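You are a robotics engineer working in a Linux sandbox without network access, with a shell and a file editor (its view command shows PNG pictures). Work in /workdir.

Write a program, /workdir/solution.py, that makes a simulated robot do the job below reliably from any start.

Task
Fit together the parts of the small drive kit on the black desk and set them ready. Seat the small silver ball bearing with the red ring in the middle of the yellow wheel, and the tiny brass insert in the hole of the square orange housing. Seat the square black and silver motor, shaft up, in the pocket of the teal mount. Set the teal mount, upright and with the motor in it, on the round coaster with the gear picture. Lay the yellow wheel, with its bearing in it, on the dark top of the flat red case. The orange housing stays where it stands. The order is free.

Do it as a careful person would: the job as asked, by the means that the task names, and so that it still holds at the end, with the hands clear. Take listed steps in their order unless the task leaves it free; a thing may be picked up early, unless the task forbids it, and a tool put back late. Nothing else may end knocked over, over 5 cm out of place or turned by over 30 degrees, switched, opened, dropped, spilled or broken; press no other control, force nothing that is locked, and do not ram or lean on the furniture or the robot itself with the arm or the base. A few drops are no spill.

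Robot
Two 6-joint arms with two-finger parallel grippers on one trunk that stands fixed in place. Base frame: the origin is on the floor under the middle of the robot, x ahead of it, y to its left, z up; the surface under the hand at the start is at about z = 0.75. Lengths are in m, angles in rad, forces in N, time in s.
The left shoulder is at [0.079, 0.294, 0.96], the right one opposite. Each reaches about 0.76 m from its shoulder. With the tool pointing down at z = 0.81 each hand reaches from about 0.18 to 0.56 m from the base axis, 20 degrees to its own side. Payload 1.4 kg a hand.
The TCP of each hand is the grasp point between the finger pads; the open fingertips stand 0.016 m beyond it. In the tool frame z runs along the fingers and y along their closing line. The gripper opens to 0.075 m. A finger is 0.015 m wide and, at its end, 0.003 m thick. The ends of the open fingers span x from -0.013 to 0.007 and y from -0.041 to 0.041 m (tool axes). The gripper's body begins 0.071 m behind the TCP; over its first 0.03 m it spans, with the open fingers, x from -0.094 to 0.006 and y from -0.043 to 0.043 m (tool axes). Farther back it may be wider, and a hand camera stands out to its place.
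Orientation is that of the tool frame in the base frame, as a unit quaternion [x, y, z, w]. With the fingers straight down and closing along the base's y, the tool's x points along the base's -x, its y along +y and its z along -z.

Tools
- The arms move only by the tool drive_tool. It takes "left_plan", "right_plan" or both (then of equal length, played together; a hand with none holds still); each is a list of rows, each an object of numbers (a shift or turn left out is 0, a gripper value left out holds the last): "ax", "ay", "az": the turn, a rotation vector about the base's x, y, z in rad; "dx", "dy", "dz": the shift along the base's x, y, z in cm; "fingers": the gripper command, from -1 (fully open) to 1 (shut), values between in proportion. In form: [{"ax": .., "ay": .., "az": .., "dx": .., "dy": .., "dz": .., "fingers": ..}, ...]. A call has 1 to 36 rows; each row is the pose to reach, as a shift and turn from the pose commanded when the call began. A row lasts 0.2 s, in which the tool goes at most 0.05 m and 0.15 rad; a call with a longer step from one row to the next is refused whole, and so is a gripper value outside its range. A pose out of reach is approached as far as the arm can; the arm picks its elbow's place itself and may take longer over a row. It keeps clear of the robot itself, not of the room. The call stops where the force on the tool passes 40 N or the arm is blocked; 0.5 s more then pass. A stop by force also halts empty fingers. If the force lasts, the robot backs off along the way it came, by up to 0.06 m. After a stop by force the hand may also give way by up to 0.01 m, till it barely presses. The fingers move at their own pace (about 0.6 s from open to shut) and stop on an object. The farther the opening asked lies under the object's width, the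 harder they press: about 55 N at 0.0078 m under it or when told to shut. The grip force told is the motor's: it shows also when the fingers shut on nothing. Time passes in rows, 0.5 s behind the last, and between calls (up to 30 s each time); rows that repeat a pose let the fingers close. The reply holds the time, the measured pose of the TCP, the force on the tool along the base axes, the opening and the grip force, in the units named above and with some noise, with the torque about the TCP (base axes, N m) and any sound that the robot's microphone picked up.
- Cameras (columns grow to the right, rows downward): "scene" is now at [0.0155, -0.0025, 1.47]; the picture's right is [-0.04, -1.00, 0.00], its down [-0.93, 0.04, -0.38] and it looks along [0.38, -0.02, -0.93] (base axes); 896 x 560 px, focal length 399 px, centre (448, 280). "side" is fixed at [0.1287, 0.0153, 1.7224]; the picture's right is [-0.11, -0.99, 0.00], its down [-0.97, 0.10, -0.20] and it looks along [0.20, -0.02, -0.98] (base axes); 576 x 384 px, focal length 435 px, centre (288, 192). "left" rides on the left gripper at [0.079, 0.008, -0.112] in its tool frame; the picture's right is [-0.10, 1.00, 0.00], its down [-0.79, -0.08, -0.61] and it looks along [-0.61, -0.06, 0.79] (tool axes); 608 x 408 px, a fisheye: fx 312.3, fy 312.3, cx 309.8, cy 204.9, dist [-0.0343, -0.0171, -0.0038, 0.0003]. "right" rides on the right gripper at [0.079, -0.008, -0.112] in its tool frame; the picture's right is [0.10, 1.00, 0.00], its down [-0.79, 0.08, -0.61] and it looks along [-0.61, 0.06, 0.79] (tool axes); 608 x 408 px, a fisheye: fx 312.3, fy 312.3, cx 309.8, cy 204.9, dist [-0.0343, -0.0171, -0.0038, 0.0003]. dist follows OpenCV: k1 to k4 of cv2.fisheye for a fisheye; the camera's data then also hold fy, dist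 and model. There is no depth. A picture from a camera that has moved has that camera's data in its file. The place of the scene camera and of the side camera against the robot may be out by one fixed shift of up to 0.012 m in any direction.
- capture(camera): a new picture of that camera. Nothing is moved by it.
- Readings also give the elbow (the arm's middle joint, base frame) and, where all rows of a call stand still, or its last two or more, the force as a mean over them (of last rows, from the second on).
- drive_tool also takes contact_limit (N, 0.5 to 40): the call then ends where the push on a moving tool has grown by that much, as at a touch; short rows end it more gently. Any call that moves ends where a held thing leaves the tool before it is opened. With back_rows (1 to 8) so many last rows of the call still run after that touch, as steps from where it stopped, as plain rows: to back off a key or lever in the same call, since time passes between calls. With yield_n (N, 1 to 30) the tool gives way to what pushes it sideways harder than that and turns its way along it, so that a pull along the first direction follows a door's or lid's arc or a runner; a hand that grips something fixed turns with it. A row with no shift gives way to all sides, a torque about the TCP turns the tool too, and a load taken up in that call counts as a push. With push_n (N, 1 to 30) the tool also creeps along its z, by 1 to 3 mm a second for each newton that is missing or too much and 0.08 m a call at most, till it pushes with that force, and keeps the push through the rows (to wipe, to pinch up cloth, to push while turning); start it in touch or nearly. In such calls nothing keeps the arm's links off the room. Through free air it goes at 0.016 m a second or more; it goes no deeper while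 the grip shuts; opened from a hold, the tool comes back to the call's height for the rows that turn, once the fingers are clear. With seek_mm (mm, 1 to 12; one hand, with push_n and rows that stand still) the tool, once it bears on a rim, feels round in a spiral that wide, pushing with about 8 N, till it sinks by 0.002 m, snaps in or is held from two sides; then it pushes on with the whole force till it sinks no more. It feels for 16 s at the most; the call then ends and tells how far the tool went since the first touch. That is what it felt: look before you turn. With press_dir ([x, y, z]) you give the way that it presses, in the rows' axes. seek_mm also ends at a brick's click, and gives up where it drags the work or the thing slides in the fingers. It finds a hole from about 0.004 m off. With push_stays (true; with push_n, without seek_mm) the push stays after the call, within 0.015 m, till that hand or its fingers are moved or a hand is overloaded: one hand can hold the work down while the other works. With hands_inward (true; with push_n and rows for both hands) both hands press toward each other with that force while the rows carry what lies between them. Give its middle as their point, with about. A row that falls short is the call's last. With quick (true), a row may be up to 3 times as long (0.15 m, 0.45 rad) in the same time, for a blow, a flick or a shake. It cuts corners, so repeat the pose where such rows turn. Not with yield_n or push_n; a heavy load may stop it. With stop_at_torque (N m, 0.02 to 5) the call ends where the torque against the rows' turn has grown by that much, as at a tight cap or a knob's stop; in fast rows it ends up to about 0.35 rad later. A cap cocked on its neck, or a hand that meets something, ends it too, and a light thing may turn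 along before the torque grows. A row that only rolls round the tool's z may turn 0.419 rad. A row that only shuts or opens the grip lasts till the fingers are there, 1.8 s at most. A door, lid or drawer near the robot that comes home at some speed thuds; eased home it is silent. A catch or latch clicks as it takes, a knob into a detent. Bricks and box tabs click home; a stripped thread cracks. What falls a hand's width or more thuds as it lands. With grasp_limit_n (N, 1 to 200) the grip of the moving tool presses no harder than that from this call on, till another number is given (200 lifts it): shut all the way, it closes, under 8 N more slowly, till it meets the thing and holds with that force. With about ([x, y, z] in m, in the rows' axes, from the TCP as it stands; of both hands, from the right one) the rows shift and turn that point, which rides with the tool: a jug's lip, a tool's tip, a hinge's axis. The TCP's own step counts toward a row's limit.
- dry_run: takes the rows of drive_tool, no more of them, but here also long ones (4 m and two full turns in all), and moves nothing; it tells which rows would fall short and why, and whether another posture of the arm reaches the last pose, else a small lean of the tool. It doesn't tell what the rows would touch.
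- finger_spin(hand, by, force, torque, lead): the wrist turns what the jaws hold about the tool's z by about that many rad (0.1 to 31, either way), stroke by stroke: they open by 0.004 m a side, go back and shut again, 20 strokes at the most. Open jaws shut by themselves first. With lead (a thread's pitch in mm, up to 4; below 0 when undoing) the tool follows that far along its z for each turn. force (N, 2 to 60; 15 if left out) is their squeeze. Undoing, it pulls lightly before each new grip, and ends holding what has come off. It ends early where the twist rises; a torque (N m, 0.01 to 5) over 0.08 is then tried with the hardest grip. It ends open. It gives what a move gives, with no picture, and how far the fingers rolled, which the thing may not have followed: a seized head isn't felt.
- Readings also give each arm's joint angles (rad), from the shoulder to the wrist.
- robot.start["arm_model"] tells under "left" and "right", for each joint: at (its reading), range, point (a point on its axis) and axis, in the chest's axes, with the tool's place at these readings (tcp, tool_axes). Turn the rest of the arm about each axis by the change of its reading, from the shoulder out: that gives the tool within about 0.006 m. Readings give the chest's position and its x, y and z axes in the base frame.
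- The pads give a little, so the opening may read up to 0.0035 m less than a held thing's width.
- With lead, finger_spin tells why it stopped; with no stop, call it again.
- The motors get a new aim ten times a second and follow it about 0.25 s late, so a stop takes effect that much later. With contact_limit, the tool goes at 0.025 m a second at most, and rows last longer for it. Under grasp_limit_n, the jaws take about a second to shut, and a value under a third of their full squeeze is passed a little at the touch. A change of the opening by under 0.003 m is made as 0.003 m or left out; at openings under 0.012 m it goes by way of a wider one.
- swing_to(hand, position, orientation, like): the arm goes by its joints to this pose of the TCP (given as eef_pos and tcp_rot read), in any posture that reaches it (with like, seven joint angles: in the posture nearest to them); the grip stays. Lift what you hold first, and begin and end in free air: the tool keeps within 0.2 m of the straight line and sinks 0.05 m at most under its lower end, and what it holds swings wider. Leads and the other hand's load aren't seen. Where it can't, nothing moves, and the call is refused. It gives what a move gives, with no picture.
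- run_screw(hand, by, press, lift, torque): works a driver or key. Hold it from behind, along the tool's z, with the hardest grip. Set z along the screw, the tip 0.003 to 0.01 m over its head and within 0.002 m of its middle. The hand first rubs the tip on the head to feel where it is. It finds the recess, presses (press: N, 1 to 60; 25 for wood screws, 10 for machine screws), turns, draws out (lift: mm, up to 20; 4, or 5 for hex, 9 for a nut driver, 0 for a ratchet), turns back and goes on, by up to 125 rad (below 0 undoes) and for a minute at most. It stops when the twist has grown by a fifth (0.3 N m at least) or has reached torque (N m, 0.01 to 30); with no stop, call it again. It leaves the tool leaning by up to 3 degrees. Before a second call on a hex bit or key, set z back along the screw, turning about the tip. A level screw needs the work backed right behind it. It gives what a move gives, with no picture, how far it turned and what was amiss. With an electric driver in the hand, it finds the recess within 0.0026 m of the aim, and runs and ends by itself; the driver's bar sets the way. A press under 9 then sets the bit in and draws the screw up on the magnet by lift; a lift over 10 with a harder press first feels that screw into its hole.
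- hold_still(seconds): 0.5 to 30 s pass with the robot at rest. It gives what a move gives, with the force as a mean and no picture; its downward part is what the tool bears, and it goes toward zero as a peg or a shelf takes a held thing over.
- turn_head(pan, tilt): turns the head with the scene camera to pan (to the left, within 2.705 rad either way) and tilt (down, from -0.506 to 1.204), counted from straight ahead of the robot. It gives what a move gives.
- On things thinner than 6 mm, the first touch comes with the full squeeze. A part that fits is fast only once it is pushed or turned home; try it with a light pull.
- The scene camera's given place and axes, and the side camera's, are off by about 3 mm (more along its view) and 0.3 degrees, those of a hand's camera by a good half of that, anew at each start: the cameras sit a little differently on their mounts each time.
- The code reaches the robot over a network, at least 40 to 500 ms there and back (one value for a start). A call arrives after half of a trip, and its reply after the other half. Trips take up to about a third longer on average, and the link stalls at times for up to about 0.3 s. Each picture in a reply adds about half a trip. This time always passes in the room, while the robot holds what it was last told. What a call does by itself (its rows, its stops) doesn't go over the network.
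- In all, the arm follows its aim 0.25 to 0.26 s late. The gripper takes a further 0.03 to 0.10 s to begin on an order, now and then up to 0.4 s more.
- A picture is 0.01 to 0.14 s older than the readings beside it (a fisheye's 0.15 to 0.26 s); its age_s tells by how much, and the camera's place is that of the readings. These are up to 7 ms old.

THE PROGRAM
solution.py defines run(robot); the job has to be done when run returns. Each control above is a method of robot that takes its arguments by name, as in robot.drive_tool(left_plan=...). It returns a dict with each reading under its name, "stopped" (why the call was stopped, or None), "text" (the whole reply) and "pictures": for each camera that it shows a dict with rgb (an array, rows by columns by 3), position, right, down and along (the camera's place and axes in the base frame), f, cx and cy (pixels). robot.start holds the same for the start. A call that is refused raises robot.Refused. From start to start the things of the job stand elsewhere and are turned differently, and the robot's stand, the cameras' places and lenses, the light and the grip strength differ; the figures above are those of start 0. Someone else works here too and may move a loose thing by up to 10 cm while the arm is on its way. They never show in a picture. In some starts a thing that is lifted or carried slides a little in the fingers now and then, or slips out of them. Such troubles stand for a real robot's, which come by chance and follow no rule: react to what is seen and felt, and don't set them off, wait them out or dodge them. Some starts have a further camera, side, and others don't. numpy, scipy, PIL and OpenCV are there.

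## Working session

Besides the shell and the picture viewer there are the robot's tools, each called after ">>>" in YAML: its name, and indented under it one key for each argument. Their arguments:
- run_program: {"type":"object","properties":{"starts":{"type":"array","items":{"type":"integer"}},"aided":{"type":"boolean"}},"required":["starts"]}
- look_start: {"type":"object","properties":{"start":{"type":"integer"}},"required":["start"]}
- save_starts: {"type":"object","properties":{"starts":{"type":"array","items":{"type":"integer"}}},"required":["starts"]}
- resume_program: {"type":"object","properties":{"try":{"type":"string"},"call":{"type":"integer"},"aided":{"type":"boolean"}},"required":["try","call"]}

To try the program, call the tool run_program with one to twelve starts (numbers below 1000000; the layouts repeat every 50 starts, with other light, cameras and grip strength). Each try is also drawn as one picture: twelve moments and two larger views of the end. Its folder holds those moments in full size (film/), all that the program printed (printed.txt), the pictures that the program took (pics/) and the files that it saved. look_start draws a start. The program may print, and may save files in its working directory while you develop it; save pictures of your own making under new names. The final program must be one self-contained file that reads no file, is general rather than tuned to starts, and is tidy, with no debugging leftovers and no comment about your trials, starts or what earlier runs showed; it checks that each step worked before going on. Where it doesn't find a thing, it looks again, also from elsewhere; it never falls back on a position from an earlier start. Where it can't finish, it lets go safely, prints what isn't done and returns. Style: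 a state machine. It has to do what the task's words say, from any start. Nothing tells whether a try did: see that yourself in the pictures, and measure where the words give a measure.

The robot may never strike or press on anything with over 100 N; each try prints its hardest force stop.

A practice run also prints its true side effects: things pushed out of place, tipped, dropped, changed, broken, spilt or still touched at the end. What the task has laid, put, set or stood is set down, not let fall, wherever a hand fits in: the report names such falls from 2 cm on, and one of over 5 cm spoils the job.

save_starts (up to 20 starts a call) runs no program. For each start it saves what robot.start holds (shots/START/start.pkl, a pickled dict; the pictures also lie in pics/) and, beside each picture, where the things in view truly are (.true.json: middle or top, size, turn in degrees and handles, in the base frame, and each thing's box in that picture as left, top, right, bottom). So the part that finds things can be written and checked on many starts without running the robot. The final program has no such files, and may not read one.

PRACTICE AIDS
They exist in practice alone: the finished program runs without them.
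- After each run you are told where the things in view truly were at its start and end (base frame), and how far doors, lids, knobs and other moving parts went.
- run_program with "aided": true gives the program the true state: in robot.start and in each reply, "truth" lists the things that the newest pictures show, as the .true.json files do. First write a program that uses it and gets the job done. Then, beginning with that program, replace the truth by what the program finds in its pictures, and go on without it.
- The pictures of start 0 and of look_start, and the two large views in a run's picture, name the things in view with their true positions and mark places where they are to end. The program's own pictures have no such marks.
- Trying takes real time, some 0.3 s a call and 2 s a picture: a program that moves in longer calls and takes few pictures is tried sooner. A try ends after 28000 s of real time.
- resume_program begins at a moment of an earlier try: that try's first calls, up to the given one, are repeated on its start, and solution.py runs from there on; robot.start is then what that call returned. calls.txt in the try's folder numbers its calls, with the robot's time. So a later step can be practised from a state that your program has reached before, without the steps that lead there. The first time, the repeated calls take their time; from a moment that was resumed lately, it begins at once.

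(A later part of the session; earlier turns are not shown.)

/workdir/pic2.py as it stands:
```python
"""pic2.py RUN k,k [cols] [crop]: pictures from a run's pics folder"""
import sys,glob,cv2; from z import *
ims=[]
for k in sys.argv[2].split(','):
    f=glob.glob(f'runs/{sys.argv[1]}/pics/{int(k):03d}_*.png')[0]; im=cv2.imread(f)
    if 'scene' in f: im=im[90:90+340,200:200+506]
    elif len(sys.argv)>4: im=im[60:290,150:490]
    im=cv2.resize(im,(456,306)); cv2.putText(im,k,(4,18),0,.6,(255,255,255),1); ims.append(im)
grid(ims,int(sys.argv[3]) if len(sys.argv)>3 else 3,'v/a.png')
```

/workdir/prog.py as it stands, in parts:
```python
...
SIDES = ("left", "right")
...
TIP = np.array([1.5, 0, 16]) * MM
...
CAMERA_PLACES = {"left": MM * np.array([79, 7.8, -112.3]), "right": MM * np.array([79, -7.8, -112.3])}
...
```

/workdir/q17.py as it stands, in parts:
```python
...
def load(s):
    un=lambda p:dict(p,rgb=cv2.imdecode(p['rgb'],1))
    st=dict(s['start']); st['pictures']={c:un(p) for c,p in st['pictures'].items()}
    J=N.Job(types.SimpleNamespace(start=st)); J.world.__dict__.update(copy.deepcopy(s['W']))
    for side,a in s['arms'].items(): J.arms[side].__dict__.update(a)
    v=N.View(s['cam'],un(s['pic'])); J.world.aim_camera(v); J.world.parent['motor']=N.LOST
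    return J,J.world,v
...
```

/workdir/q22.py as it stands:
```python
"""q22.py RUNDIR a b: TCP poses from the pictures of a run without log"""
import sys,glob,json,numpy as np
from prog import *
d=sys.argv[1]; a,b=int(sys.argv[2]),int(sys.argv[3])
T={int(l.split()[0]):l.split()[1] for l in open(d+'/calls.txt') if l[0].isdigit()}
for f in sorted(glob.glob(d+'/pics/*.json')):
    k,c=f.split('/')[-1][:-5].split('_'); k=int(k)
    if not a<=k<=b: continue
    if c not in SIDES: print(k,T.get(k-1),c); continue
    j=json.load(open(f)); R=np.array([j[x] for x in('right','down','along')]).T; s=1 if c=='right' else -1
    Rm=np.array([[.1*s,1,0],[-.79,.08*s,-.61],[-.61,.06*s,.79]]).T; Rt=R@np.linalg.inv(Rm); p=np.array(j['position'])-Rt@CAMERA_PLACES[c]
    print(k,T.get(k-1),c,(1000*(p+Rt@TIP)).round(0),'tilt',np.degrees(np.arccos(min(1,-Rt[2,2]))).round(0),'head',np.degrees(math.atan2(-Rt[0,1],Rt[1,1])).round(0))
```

View /workdir/v/a.png

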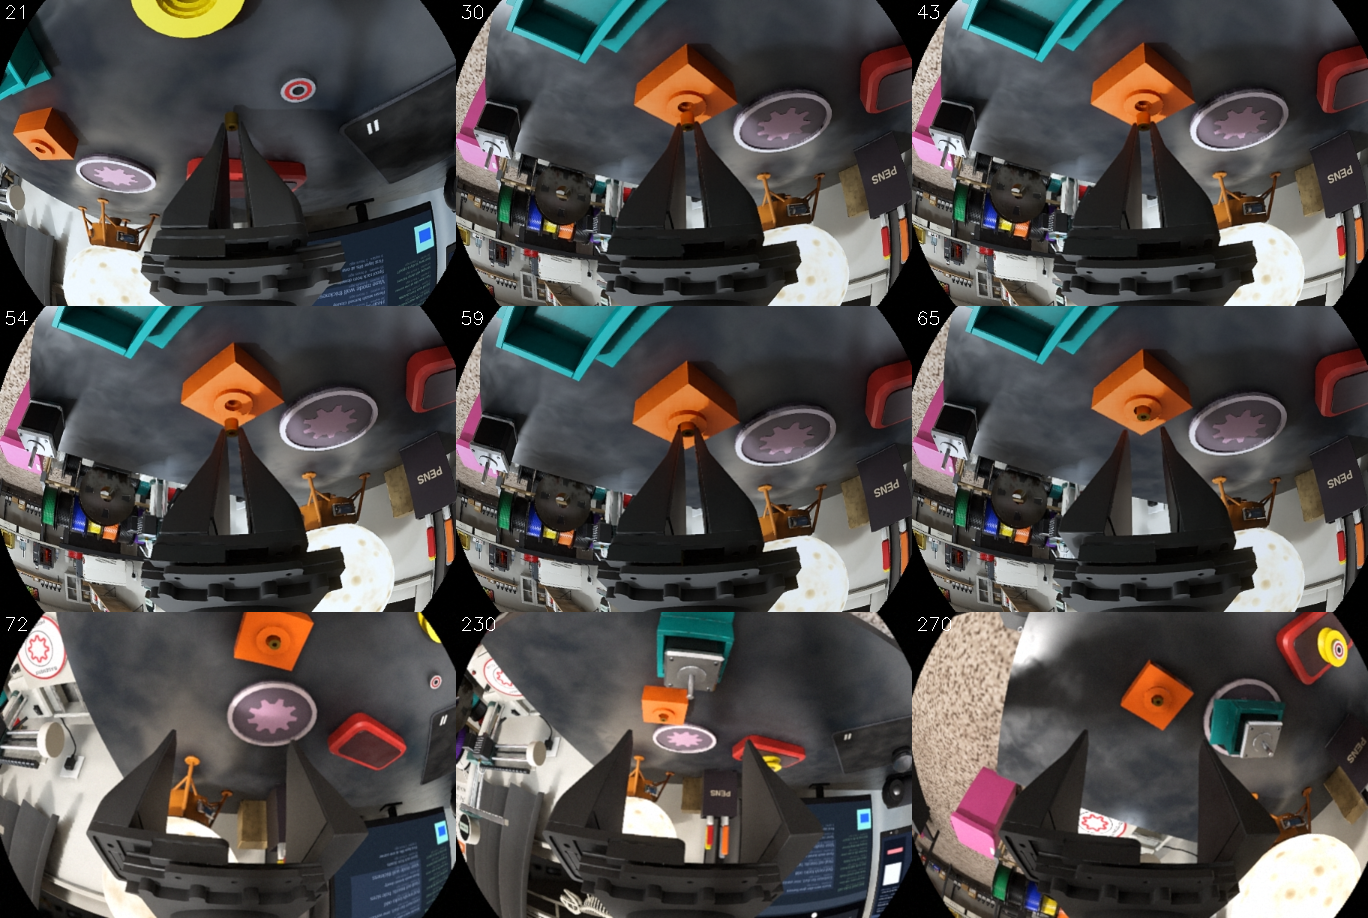

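```bash
cd /workdir && export OMP_NUM_THREADS=1 OPENBLAS_NUM_THREADS=1 && cat > q23.py <<'EOF'
"""q23.py: zoomed crops of the housing in late hand pictures of the 037 runs"""
import glob, cv2, numpy as np
tiles=[]
for s in (205,141,202,211,219,223,228,233,238,244):
    best=[]
    fs=sorted(f for f in glob.glob(f'runs/037_start{s}/pics/*.png') if 'left' in f or 'right' in f)
    for f in fs[-22:]:
        im=cv2.imread(f); h=cv2.cvtColor(im,cv2.COLOR_BGR2HSV)
        m=((h[...,0]>=6)&(h[...,0]<=19)&(h[...,1]>170)&(h[...,2]>120)).astype(np.uint8)
        m=cv2.morphologyEx(m,cv2.MORPH_OPEN,np.ones((7,7),np.uint8))
        n,l,st,c=cv2.connectedComponentsWithStats(m)
        if n<2: continue
        i=1+np.argmax(st[1:,4]); x,y,w,hh,a=st[i]
        if x<5 or y<5 or x+w>600 or y+hh>400: continue
        best.append((a,f,c[i]))
    best.sort(key=lambda t:-t[0])
    for a,f,c in best[:(3 if s==205 else 1)]:
        im=cv2.imread(f); t=cv2.getRectSubPix(im,(100,100),(float(c[0]),float(c[1])))
        t=cv2.resize(t,(320,320),interpolation=cv2.INTER_CUBIC); cv2.putText(t,f'{s} {f.split("/")[-1][:-4]}',(4,18),0,.6,(255,255,255),1); tiles.append(t)
while len(tiles)%4: tiles.append(np.zeros((320,320,3),np.uint8))
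cv2.imwrite('v/b.png',np.vstack([np.hstack(tiles[i:i+4]) for i in range(0,len(tiles),4)]))
EOF
timeout 200 python q23.py; timeout 100 python q22.py runs/037_start228 0 500
```

```text
0 None left [303. 138. 998.] tilt 0.0 head 0.0
0 None right [319. -96. 950.] tilt 0.0 head 0.0
0 None scene
0 None side
5 8.9 scene
8 19.3 left [519.  36. 838.] tilt 14.0 head -32.0
11 23.0 left [521.  32. 794.] tilt 14.0 head -32.0
14 26.2 left [520.  31. 770.] tilt 14.0 head -33.0
20 33.6 left [520.  31. 755.] tilt 14.0 head -32.0
28 43.6 left [523.  31. 759.] tilt 14.0 head -32.0
34 49.2 left [522.  33. 756.] tilt 14.0 head -32.0
36 52.0 left [523.  31. 760.] tilt 15.0 head -32.0
44 60.9 left [521.  33. 756.] tilt 14.0 head -32.0
48 65.2 left [523.  31. 758.] tilt 15.0 head -32.0
57 75.3 left [523.  29. 757.] tilt 15.0 head -32.0
59 77.1 left [522.  29. 756.] tilt 15.0 head -32.0
61 78.8 left [521.  30. 757.] tilt 15.0 head -32.0
64 81.9 left [521.  31. 769.] tilt 15.0 head -32.0
65 83.3 scene
68 87.4 left [465.  73. 793.] tilt 14.0 head -32.0
71 89.9 left [467.  72. 788.] tilt 15.0 head -32.0
73 91.7 left [466.  73. 786.] tilt 14.0 head -32.0
84 103.3 left [468.  78. 775.] tilt 14.0 head -32.0
86 105.0 left [467.  80. 784.] tilt 14.0 head -32.0
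88 107.2 left [465.  75. 785.] tilt 14.0 head -32.0
91 110.9 left [465.  70. 783.] tilt 15.0 head -32.0
95 115.0 left [467.  70. 776.] tilt 16.0 head -32.0
98 117.5 left [467.  70. 785.] tilt 16.0 head -32.0
100 119.4 left [468.  70. 783.] tilt 17.0 head -32.0
102 121.5 left [465.  72. 781.] tilt 16.0 head -32.0
108 128.8 left [467.  71. 774.] tilt 17.0 head -32.0
110 132.0 left [467.  72. 781.] tilt 16.0 head -32.0
115 138.8 left [469.  71. 775.] tilt 17.0 head -32.0
117 142.7 left [467.  70. 782.] tilt 17.0 head -32.0
118 147.6 scene
121 153.8 left [525.  29. 800.] tilt 17.0 head -17.0
124 157.7 left [525.  28. 760.] tilt 17.0 head -17.0
126 161.0 left [525.  29. 759.] tilt 17.0 head -17.0
133 173.9 left [521.  32. 767.] tilt 16.0 head -17.0
137 182.9 left [496.  50. 844.] tilt 21.0 head -71.0
139 184.8 scene
141 186.5 left [526.  28. 847.] tilt 21.0 head -32.0
145 192.0 left [528.  26. 793.] tilt 21.0 head -32.0
149 194.8 left [526.  29. 837.] tilt 20.0 head -32.0
153 199.1 left [494.  64. 843.] tilt 18.0 head 33.0
156 203.8 scene
158 205.6 left [496. 109. 843.] tilt 0.0 head 28.0
161 209.7 left [495. 109. 791.] tilt 0.0 head 28.0
164 211.5 left [496. 108. 769.] tilt 0.0 head 28.0
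171 219.4 left [496. 108. 754.] tilt 0.0 head 28.0
174 222.3 left [497. 108. 755.] tilt 0.0 head 28.0
176 224.6 left [498. 108. 767.] tilt 0.0 head 28.0
177 226.4 scene
180 232.4 left [463.  73. 793.] tilt 0.0 head 13.0
182 237.3 left [463.  72. 786.] tilt 0.0 head 13.0
188 249.0 left [462.  77. 778.] tilt 0.0 head 13.0
190 250.9 left [462.  77. 787.] tilt 0.0 head 13.0
192 252.7 left [466.  72. 788.] tilt 0.0 head 13.0
194 255.6 left [464.  71. 784.] tilt 0.0 head 13.0
200 262.5 left [465.  70. 775.] tilt 0.0 head 13.0
205 268.3 left [466.  70. 795.] tilt 0.0 head 13.0
209 273.8 left [499.  68. 844.] tilt 19.0 head -37.0
211 275.3 scene
213 276.6 left [539. 119. 841.] tilt 0.0 head -122.0
217 280.9 left [539. 119. 788.] tilt 0.0 head -122.0
220 291.3 left [537. 120. 764.] tilt 0.0 head -122.0
227 299.3 left [539. 121. 751.] tilt 0.0 head -122.0
235 306.9 left [542. 121. 754.] tilt 0.0 head -121.0
241 312.9 left [539. 122. 752.] tilt 0.0 head -121.0
243 315.7 left [539. 122. 753.] tilt 0.0 head -121.0
245 318.0 left [538. 123. 765.] tilt 0.0 head -121.0
246 321.0 scene
250 330.4 left [363. 159. 787.] tilt 0.0 head -31.0
252 331.7 left [360. 157. 778.] tilt 0.0 head -32.0
255 335.6 left [359. 156. 776.] tilt 0.0 head -32.0
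261 341.4 left [364. 160. 770.] tilt 0.0 head -32.0
263 341.7 left [365. 159. 778.] tilt 0.0 head -32.0
265 345.6 left [361. 156. 779.] tilt 0.0 head -32.0
267 348.3 left [361. 155. 775.] tilt 0.0 head -32.0
271 352.1 left [359. 156. 767.] tilt 0.0 head -32.0
276 357.1 left [358. 157. 785.] tilt 0.0 head -32.0
279 361.6 left [391.  98. 844.] tilt 0.0 head -2.0
281 364.0 scene
283 366.9 right [ 495. -119.  843.] tilt 0.0 head 87.0
286 372.5 right [ 496. -114.  815.] tilt 0.0 head 87.0
288 377.5 right [ 496. -113.  794.] tilt 0.0 head 87.0
290 382.9 right [ 496. -114.  772.] tilt 0.0 head 87.0
292 384.2 right [ 497. -114.  771.] tilt 0.0 head 87.0
294 386.4 right [ 495. -115.  780.] tilt 0.0 head 87.0
295 388.2 scene
301 394.1 right [389. -87. 811.] tilt 0.0 head 72.0
303 394.6 right [387. -87. 806.] tilt 0.0 head 71.0
305 404.4 right [386. -89. 802.] tilt 0.0 head 72.0
308 407.1 right [388. -89. 793.] tilt 0.0 head 72.0
317 416.1 right [387. -90. 795.] tilt 0.0 head 72.0
320 423.4 right [390. -33. 846.] tilt 0.0 head 33.0
322 429.3 scene
324 435.4 left [362. 153. 843.] tilt 33.0 head -47.0
327 438.7 left [365. 153. 798.] tilt 34.0 head -47.0
329 442.0 left [365. 152. 773.] tilt 34.0 head -47.0
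331 444.0 left [365. 152. 757.] tilt 34.0 head -47.0
333 445.5 left [365. 152. 757.] tilt 34.0 head -47.0
335 447.3 left [366. 152. 773.] tilt 35.0 head -47.0
336 449.3 scene
340 453.9 left [630. 122. 793.] tilt 33.0 head -17.0
342 456.5 left [633. 127. 787.] tilt 33.0 head -16.0
344 459.1 left [631. 127. 783.] tilt 33.0 head -17.0
351 467.8 left [633. 126. 790.] tilt 33.0 head -17.0
354 470.9 left [509. 155. 845.] tilt 0.0 head 67.0
356 473.2 scene
358 475.1 right [390. -90. 843.] tilt 32.0 head -18.0
361 483.3 right [392. -88. 807.] tilt 32.0 head -18.0
364 None right [392. -89. 784.] tilt 32.0 head -18.0
367 None right [392. -89. 762.] tilt 32.0 head -19.0
369 None right [392. -89. 761.] tilt 32.0 head -18.0
371 None right [390. -90. 773.] tilt 31.0 head -19.0
372 None scene
382 None right [600. -19. 787.] tilt 33.0 head 30.0
384 None right [604. -21. 781.] tilt 33.0 head 29.0
386 None right [601. -20. 774.] tilt 33.0 head 30.0
393 None right [606. -18. 790.] tilt 35.0 head 30.0
396 None right [479. -51. 849.] tilt 0.0 head -71.0
398 None scene
```

View /workdir/v/b.png

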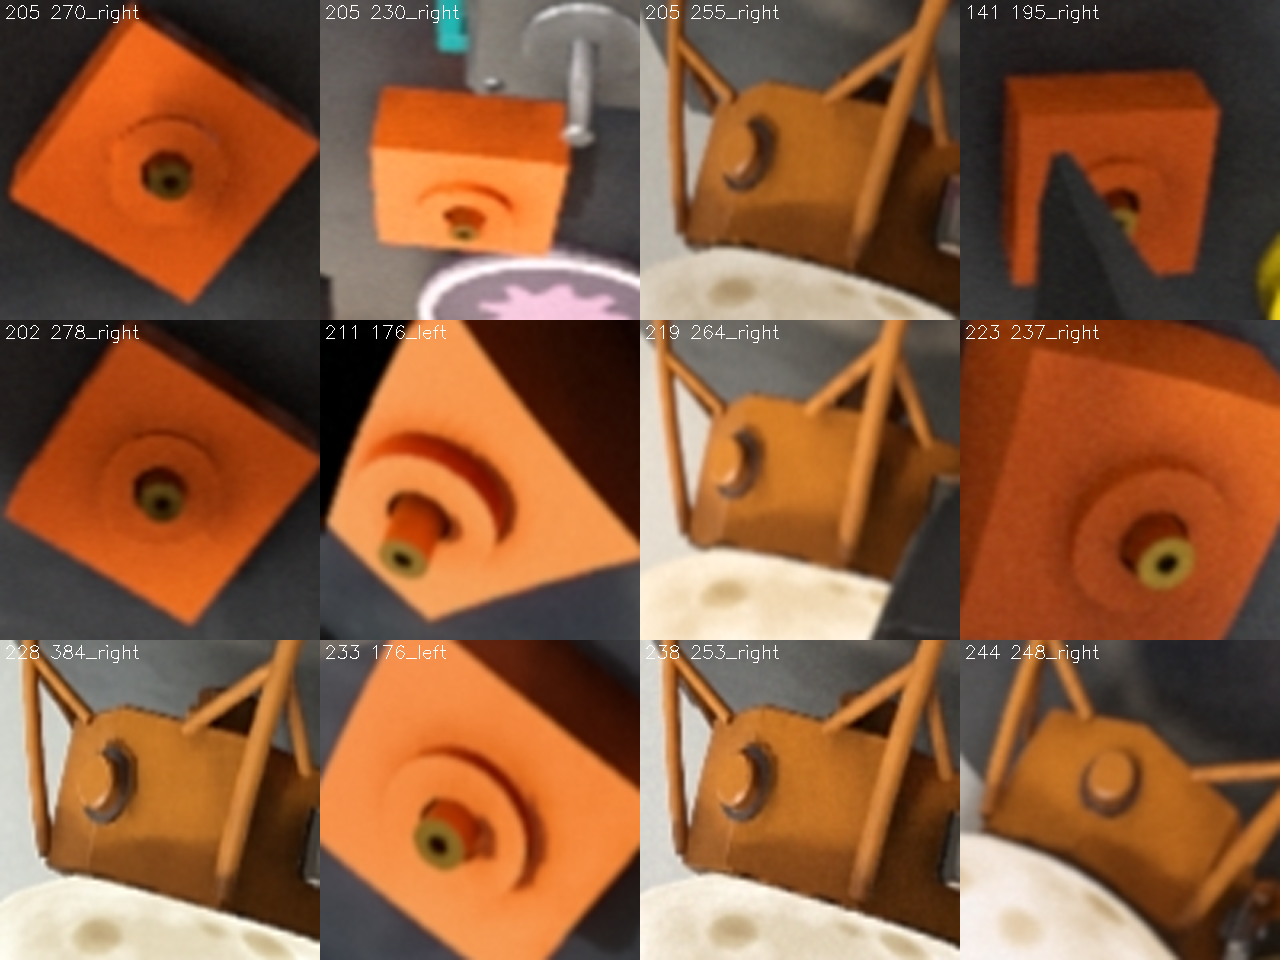

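View /workdir/runs/037_start228/film.png

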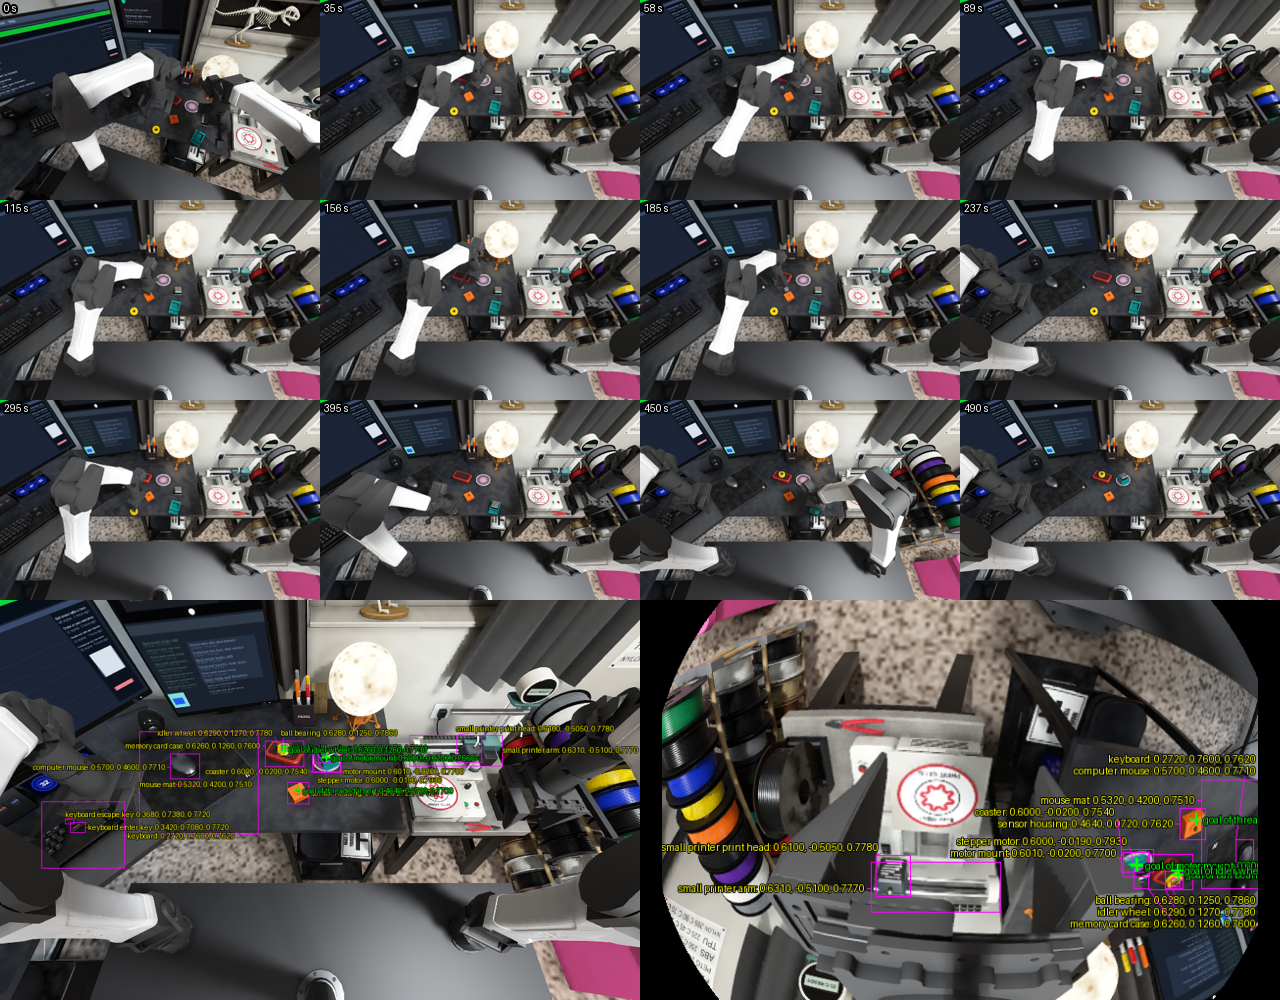

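```bash
cd /workdir && export OMP_NUM_THREADS=1 OPENBLAS_NUM_THREADS=1 && timeout 100 python pic2.py 037_start228 64,108,117,121,126,133,137,141,145,149,153,158 3; sed -n 100,160p runs/037_start228/calls.txt | cut -c1-170
```

```text
100 119.7 s capture
101 121.5 s drive_tool
102 124.9 s drive_tool
103 125.0 s capture
104 127.0 s drive_tool
105 127.1 s capture
106 128.7 s drive_tool
107 128.8 s capture
108 130.8 s drive_tool
109 132.0 s drive_tool
110 133.2 s drive_tool
111 134.2 s drive_tool
112 136.1 s drive_tool
113 136.2 s capture
114 138.8 s drive_tool
115 142.6 s drive_tool
116 142.7 s capture
117 147.6 s drive_tool
118 147.7 s capture
119 153.7 s drive_tool
120 153.8 s capture
121 155.6 s drive_tool
122 157.6 s drive_tool
123 157.7 s capture
124 158.9 s drive_tool
125 161.0 s drive_tool
126 162.0 s drive_tool
127 162.1 s capture
128 163.8 s drive_tool
129 168.0 s drive_tool
130 168.1 s capture
131 173.7 s drive_tool
132 173.9 s capture
133 178.8 s drive_tool
134 178.9 s capture
135 180.7 s drive_tool
136 182.9 s drive_tool
137 183.0 s capture
138 184.8 s drive_tool
139 184.9 s capture
140 186.5 s drive_tool
141 187.7 s drive_tool
142 189.1 s drive_tool
143 190.6 s drive_tool
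144 192.0 s drive_tool
145 193.4 s drive_tool
146 193.5 s capture
147 194.8 s drive_tool
148 194.8 s capture
149 196.8 s drive_tool
150 196.9 s capture
151 197.2 s capture
152 199.1 s drive_tool
153 202.1 s drive_tool
154 202.2 s capture
155 203.8 s drive_tool
156 203.9 s capture
157 205.6 s drive_tool
158 207.2 s drive_tool
159 208.4 s drive_tool
160 209.7 s drive_tool
```

View /workdir/v/a.png

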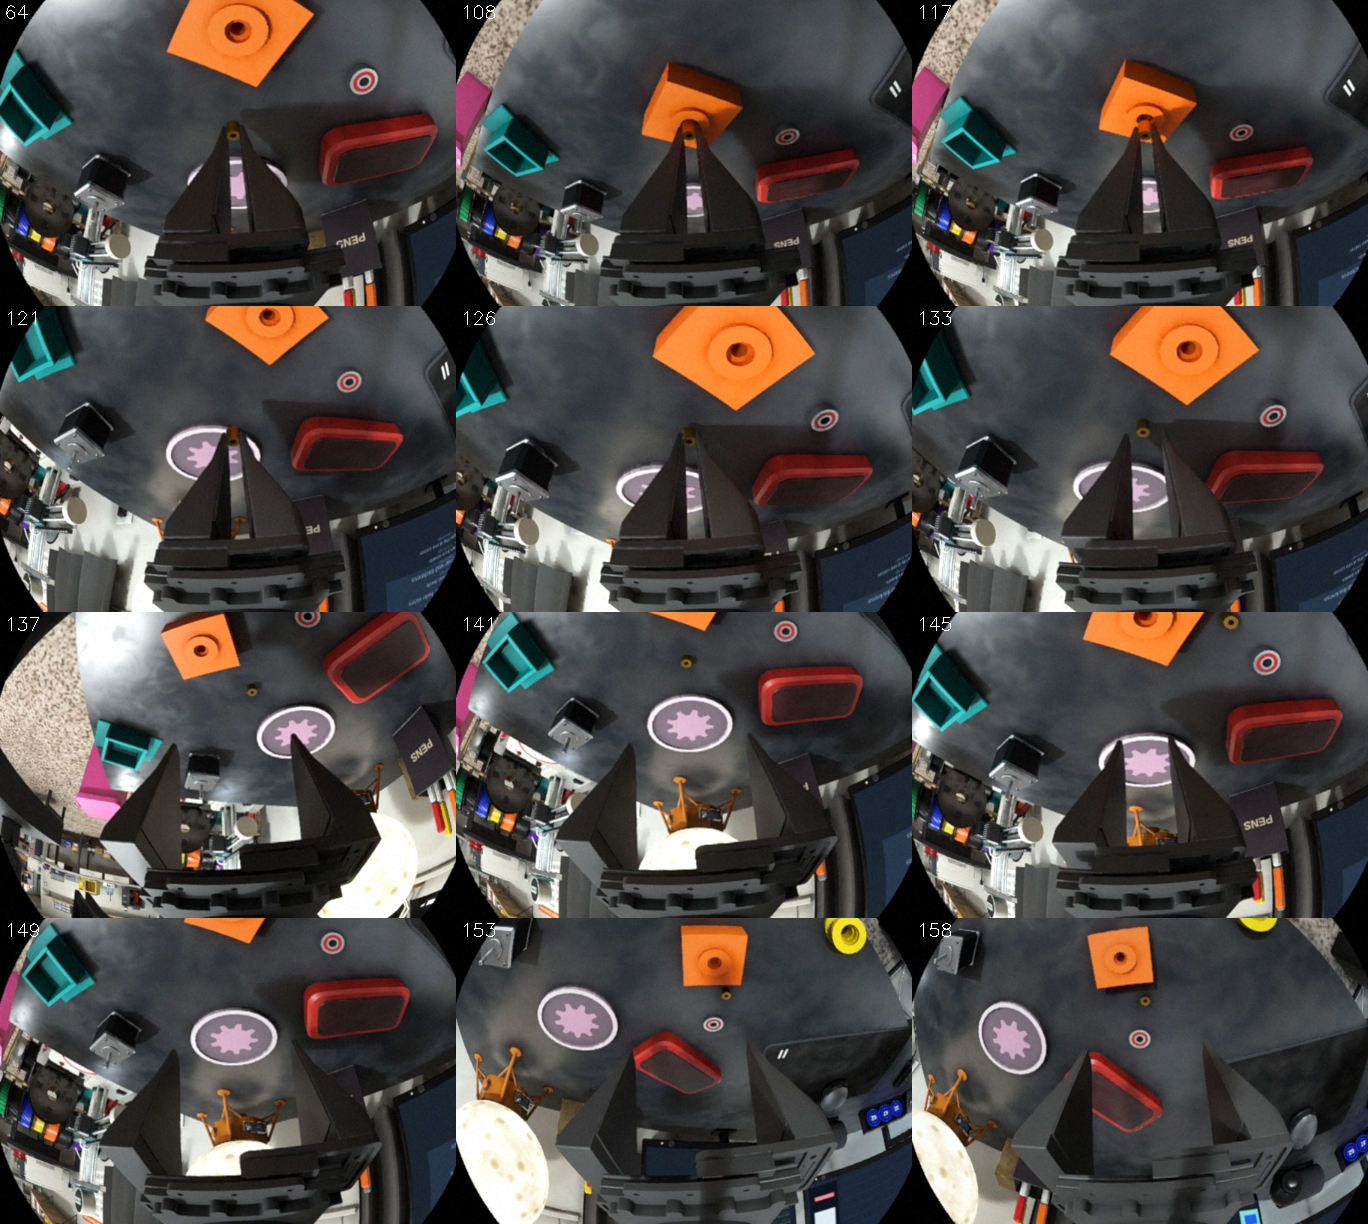

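```bash
cd /workdir && export OMP_NUM_THREADS=1 OPENBLAS_NUM_THREADS=1 && cat > q24.py <<'EOF'
"""q24.py: places the hands worked at in each 037 run, condensed"""
import sys,glob,json,numpy as np
from prog import *
for s in (141,202,205,211,219,223,228,233,238,244):
    d=f'runs/037_start{s}'; groups=[]
    for f in sorted(glob.glob(d+'/pics/*.json')):
        k,c=f.split('/')[-1][:-5].split('_'); k=int(k)
        if c not in SIDES or k==0: continue
        j=json.load(open(f)); R=np.array([j[x] for x in('right','down','along')]).T; g=1 if c=='right' else -1
        Rm=np.array([[.1*g,1,0],[-.79,.08*g,-.61],[-.61,.06*g,.79]]).T; Rt=R@np.linalg.inv(Rm); p=np.array(j['position'])-Rt@CAMERA_PLACES[c]
        t=1000*(p+Rt@TIP)
        if groups and groups[-1]['c']==c and np.hypot(*(t[:2]-groups[-1]['t'][-1][:2]))<15: groups[-1]['t'].append(t); groups[-1]['k'].append(k)
        else: groups.append(dict(c=c,t=[t],k=[k]))
    print('==',s)
    for g in groups:
        t=np.array(g['t'])
        if t[:,2].min()>825: continue
        print('  ',g['c'][0],g['k'][0],'-',g['k'][-1],t[-1,:2].round(0),' '.join(f'{z:.0f}' for z in t[:,2]))
EOF
timeout 200 python q24.py
```

```text
== 141
   r 8 - 25 [608.   5.] 845 794 768 758 757 768
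   r 31 - 63 [429.   9.] 795 787 787 783 779 788 789 783 776 794
   l 78 - 83 [523.  80.] 787 831
   l 105 - 115 [544. 137.] 784 760 747 747 757
   l 120 - 146 [408.  95.] 779 771 769 762 773 769 760 780
   r 154 - 167 [ 384. -251.] 843 818 795 772 773 785
   r 176 - 192 [ 458. -148.] 812 804 803 793 794
   l 200 - 213 [407.  94.] 832 786 763 745 745 760
   l 217 - 226 [656.  72.] 785 773 776
   r 233 - 245 [ 463. -149.] 843 806 782 759 759 769
   r 254 - 265 [607. -67.] 784 780 773 787
== 202
   r 8 - 46 [522. -22.] 845 793 768 759 758 760 758 758 767
   r 51 - 81 [512. -97.] 796 790 786 785 779 785 786 785 776 793
   l 91 - 111 [514. 129.] 850 789 763 756 755 769
   l 117 - 145 [366.  91.] 786 781 776 770 778 779 776 768 785
   r 153 - 165 [ 494. -174.] 847 820 797 774 774 782
   r 176 - 195 [470.  14.] 816 811 812 809 799 796
   l 203 - 215 [372.  87.] 845 797 774 754 754 770
   l 220 - 231 [644.  89.] 791 783 778 788
   r 239 - 252 [463.  17.] 849 812 787 764 764 771
   r 262 - 274 [614. -66.] 796 782 777 790
== 205
   l 8 - 21 [510. 131.] 834 786 762 751 750 760
   l 26 - 65 [504. -35.] 789 784 782 775 780 783 782 775 783 786 781 772 786
   l 77 - 101 [487. 170.] 849 788 766 755 756 755 754 765
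   l 106 - 135 [415. 123.] 785 779 775 770 779 778 775 768 789
   r 143 - 155 [ 367. -160.] 845 818 795 774 774 785
   r 165 - 188 [397.  -9.] 816 809 806 802 807 800 805
   l 196 - 208 [422. 118.] 841 791 769 749 750 764
   l 212 - 222 [633. 132.] 783 777 783
   r 230 - 244 [401. -11.] 850 811 790 768 768 777
   r 255 - 266 [612.  -9.] 809 786 783 795
== 211
   l 11 - 23 [562. 113.] 837 793 766 754 754 765
   l 29 - 55 [381. 123.] 795 785 781 776 786 784 781 773 792
   l 65 - 77 [537. 201.] 844 787 764 753 752 760
   l 82 - 112 [460. 223.] 785 779 776 770 778 778 777 768 787
   r 120 - 132 [ 370. -137.] 845 818 797 775 774 786
   r 141 - 156 [404. -19.] 816 807 796 798
   l 164 - 176 [465. 222.] 841 794 770 751 751 765
   l 180 - 191 [643. 158.] 786 781 777 788
   r 199 - 211 [406. -20.] 850 813 789 767 766 775
   r 220 - 231 [549. -63.] 793 787 779 794
== 219
   r 8 - 29 [460. -16.] 845 790 769 756 757 755 755 765
   r 34 - 62 [375.  13.] 791 787 782 778 785 785 785 774 793
   l 72 - 105 [514.  51.] 848 791 772 758 759 760 759 758 759 768
   l 111 - 151 [381. 113.] 788 784 779 775 770 778 777 777 768 777 777 776 767 785
   r 159 - 173 [ 498. -107.] 845 817 796 776 773 773 784
   r 181 - 196 [ 390. -163.] 814 805 795 798
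   l 203 - 215 [387. 108.] 852 810 784 767 768 784
   l 220 - 233 [646.  73.] 807 799 799 796 796
   r 241 - 253 [ 393. -159.] 849 811 789 764 765 778
   r 264 - 275 [610. -62.] 789 783 779 795
== 223
   l 20 - 43 [467.  43.] 849 790 767 757 759 757 756 768
   l 48 - 77 [340.  12.] 796 789 784 779 788 790 786 776 796
   l 86 - 107 [439. 100.] 849 790 766 753 754 755 767
   l 112 - 139 [341. 103.] 786 778 777 770 778 778 768 786
   r 147 - 159 [ 396. -140.] 844 819 796 774 774 786
   r 165 - 182 [366. -60.] 815 806 801 796 798
   l 190 - 202 [347. 103.] 849 805 781 763 763 777
   l 206 - 217 [576.  52.] 801 793 786 798
   r 225 - 237 [372. -58.] 845 814 788 767 768 780
   r 247 - 258 [555. -61.] 797 788 785 794
== 228
   l 8 - 64 [521.  31.] 838 794 770 755 759 756 760 756 758 757 756 757 769
   l 68 - 117 [467.  70.] 793 788 786 775 784 785 783 776 785 783 781 774 781 775 782
   l 121 - 133 [521.  32.] 800 760 759 767
   l 141 - 149 [526.  29.] 847 793 837
   l 158 - 176 [498. 108.] 843 791 769 754 755 767
   l 180 - 205 [466.  70.] 793 786 778 787 788 784 775 795
   l 213 - 245 [538. 123.] 841 788 764 751 754 752 753 765
   l 250 - 276 [358. 157.] 787 778 776 770 778 779 775 767 785
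   r 283 - 294 [ 495. -115.] 843 815 794 772 771 780
   r 301 - 317 [387. -90.] 811 806 802 793 795
   l 324 - 335 [366. 152.] 843 798 773 757 757 773
   l 340 - 351 [633. 126.] 793 787 783 790
   r 358 - 371 [390. -90.] 843 807 784 762 761 773
   r 382 - 393 [606. -18.] 787 781 774 790
== 233
   l 8 - 23 [547.  35.] 850 796 770 761 761 771
   l 29 - 59 [261.  65.] 798 792 789 782 793 792 787 779 799
   l 70 - 84 [397. 114.] 844 787 764 753 754 766
   l 90 - 114 [280. 149.] 785 775 768 779 776 775 766 785
   r 122 - 136 [ 447. -137.] 846 815 799 772 772 782
   r 144 - 160 [ 344. -150.] 812 807 803 793 801
   l 168 - 180 [283. 149.] 843 795 774 756 757 771
   l 184 - 193 [501. 131.] 796 785 794
   r 201 - 215 [ 343. -147.] 843 806 782 759 759 771
   r 223 - 234 [410. -26.] 783 778 775 788
== 238
   r 8 - 32 [533. -31.] 847 794 769 756 758 757 757 768
   r 38 - 69 [414.   4.] 796 790 788 784 780 788 791 789 785 777 794
   l 79 - 96 [488.  51.] 850 789 769 757 757 768
   l 101 - 138 [425. 122.] 788 782 776 770 778 778 776 769 779 777 775 767 785
   r 146 - 158 [ 578. -171.] 850 818 798 777 773 780
   r 167 - 186 [ 489. -213.] 812 807 804 804 793 795
   l 194 - 206 [429. 119.] 847 805 783 761 762 777
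   l 210 - 221 [630.  80.] 799 794 789 797
   r 229 - 241 [ 486. -209.] 844 807 784 760 760 770
   r 251 - 262 [612. -62.] 786 782 776 789
== 244
   l 8 - 20 [532. 103.] 846 791 765 755 755 766
   l 26 - 54 [366.  62.] 793 786 785 777 787 786 783 774 792
   l 63 - 79 [493.  69.] 847 788 768 754 756 764
   l 84 - 121 [417. 173.] 786 778 775 769 777 777 776 769 778 778 775 767 784
   r 129 - 141 [ 440. -123.] 844 820 795 774 774 784
   r 150 - 170 [515. -16.] 815 811 803 811 797 796
   l 178 - 190 [418. 166.] 845 800 776 757 758 772
   l 194 - 205 [645. 153.] 795 790 782 792
   r 213 - 226 [513. -14.] 846 805 785 762 762 772
   r 233 - 248 [ 548. -110.] 782 779 775 788 846
```

```bash
cd /workdir && wc -l solution.py && grep -nE "open\(|pickle|truth|imwrite|np\.save|np\.load|DEV|TODO|start [0-9]|run 0|trial" solution.py | head -20; python -m py_compile solution.py && echo compiles; cmp solution.py runs/037_start205/solution.py && echo same_as_run; sed -n 1,30p solution.py; tail -60 solution.py
```

```text
1807 solution.py
704:            trials = shift + lattice(steps, steps, steps)
705:            score = sum(view.sample(contrast, view.image(mapped(to_camera, outline + trials[:, None]))).sum(1)
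707:            shift = trials[score.argmax()]
compiles
same_as_run
"""Fits the drive kit together and sets it ready.

The head camera finds the things. A Kalman filter matches edge models of them to every
picture and so learns where they are, where the hands truly are and how a part sits in the
fingers. A state machine (class Job) takes each part to its place and checks every step.
"""
import contextlib
import math
from collections import namedtuple

import cv2
import numpy as np
from scipy.ndimage import gaussian_filter1d
from scipy.spatial import ConvexHull
from scipy.spatial.transform import Rotation

MM = 0.001
DESK = 0.75
HOVER = 92 * MM
UP = np.array([0.0, 0.0, 1.0])
QUARTERS = np.arange(4) * math.pi / 2
SIDES = ("left", "right")


# ------------------------------------------------------------------------------ geometry

def skew(v):
    return np.array([[0, -v[2], v[1]], [v[2], 0, -v[0]], [-v[1], v[0], 0]])


    def release(self):
        """Sets the part right down, lets go and draws the fingers up."""
        step, arm = self.step, self.arm
        self.touch_down(self.planner.release_height(arm.side, step, self.hold()), 4 * MM)
        arm.load = 0.0
        arm.grip(release_opening(step.part))
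        self.world.attach(step.part, step.host)
        self.glide(shifted(self.hand(), 20 * MM * UP), pace=8 * MM)
        return self.check

    def check(self):
        """Sees from two sides whether the part is home, and whether its rider still is."""
        step, world = self.step, self.world
        local = world.relative(step.part, step.host)
        world.put(step.part, upright((*local[:2, 3], step.spot[2] + step.seat), yaw_of(local)),
                  (2 * MM, 2 * MM, min(3 * MM, step.mouth - step.seat), 0.04, 0.04, 0.05), step.host)
        if step.host and world.parent[step.host] is None:
            world.loosen(step.host, (2 * MM, 2 * MM, 0, 0, 0, 0.04))
        world.loosen_riders(step.part)
        riders, seen = world.family(step.part)[1:], 0
        for attempt in range(3):
            if attempt or self.arm.side in self.parked:
                self.visit(world.pose(step.part)[:3, 3] + SHAPES[step.part].top * UP)
            sight = self.look()
            self.checked.update(rider for rider in riders if sight.get(rider))
            seen += self.shows(sight, step.part)
            if seen == 2:
                break
        if not seen:
            return self.seek
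        if self.in_place():
            self.checked.add(step.part)
        return self.survey

    def recover(self):
        """After a move that ended early: sees if the part is still held, and draws back."""
        if self.held() and (SLIP in self.stops[-1] or not self.gripping()):
            return self.seek
        self.planner.bumps.append(self.hand())
        self.glide(shifted(self.hand(), 20 * MM * UP))
        if not self.held():
            return self.survey
        return self.put_down if len(self.stops) > self.STOPS else self.carry

    def report(self):
        """Lets go, if it still holds something, clears the desk of the hands and tells how the job stands."""
        with contextlib.suppress(Stopped, self.robot.Refused):
            if self.held():
                self.arm.grip(release_opening(self.step.part))
            self.park()
        undone = self.undone()
        for step in undone:
            print(f"Not done: the {step.part} is not {'in' if step.seat < step.mouth else 'on'} the {step.host}.")
        if not undone:
            print("The kit is fitted together and set ready.")
        return None


def run(robot):
    Job(robot).run()
```

```bash
cd /workdir && export OMP_NUM_THREADS=1 OPENBLAS_NUM_THREADS=1 && timeout 100 python q22.py runs/037_start141 64 116 && ks=$(ls runs/037_start141/pics | grep -E "(left|right).png" | cut -c1-3 | awk '$1+0>=68 && $1+0<=108 {printf "%d,", $1+0}' | sed 's/,$//') && echo $ks && timeout 100 python pic2.py 037_start141 $ks 3
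```

```text
67 101.9 right [427.  40. 845.] tilt 21.0 head 67.0
69 103.1 right [463.   8. 842.] tilt 18.0 head -2.0
72 111.9 scene
75 118.3 left [515.  90. 837.] tilt 10.0 head 91.0
78 120.8 left [525.  78. 787.] tilt 10.0 head 92.0
83 132.7 left [523.  80. 831.] tilt 10.0 head 92.0
87 136.6 scene
89 138.6 left [541. 140. 840.] tilt 9.0 head -14.0
93 143.0 left [536. 142. 829.] tilt 6.0 head -13.0
95 145.1 left [538. 142. 828.] tilt 6.0 head -13.0
99 153.4 scene
101 155.3 left [569. 132. 843.] tilt 19.0 head 2.0
105 158.9 left [546. 136. 784.] tilt 19.0 head 2.0
107 161.8 left [545. 137. 760.] tilt 20.0 head 2.0
111 166.2 left [544. 136. 747.] tilt 20.0 head 1.0
113 168.0 left [545. 136. 747.] tilt 20.0 head 1.0
115 170.2 left [544. 137. 757.] tilt 19.0 head 1.0
116 171.5 scene
69,75,78,83,89,93,95,101,105,107
```

View /workdir/v/a.png

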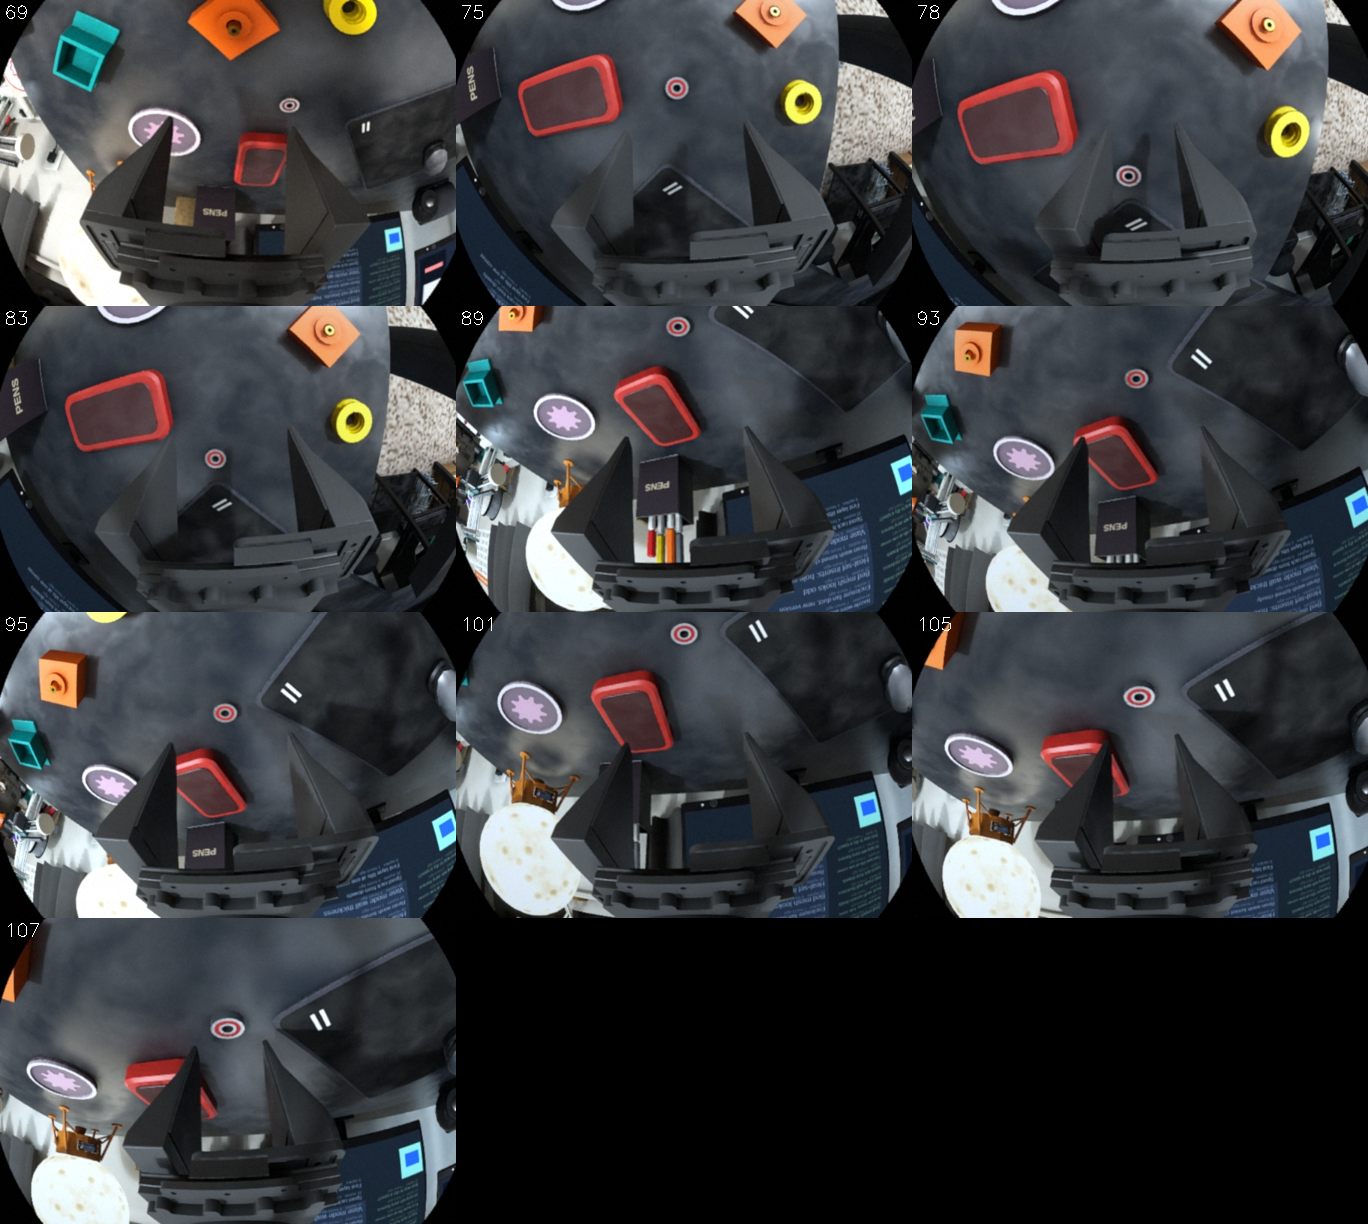

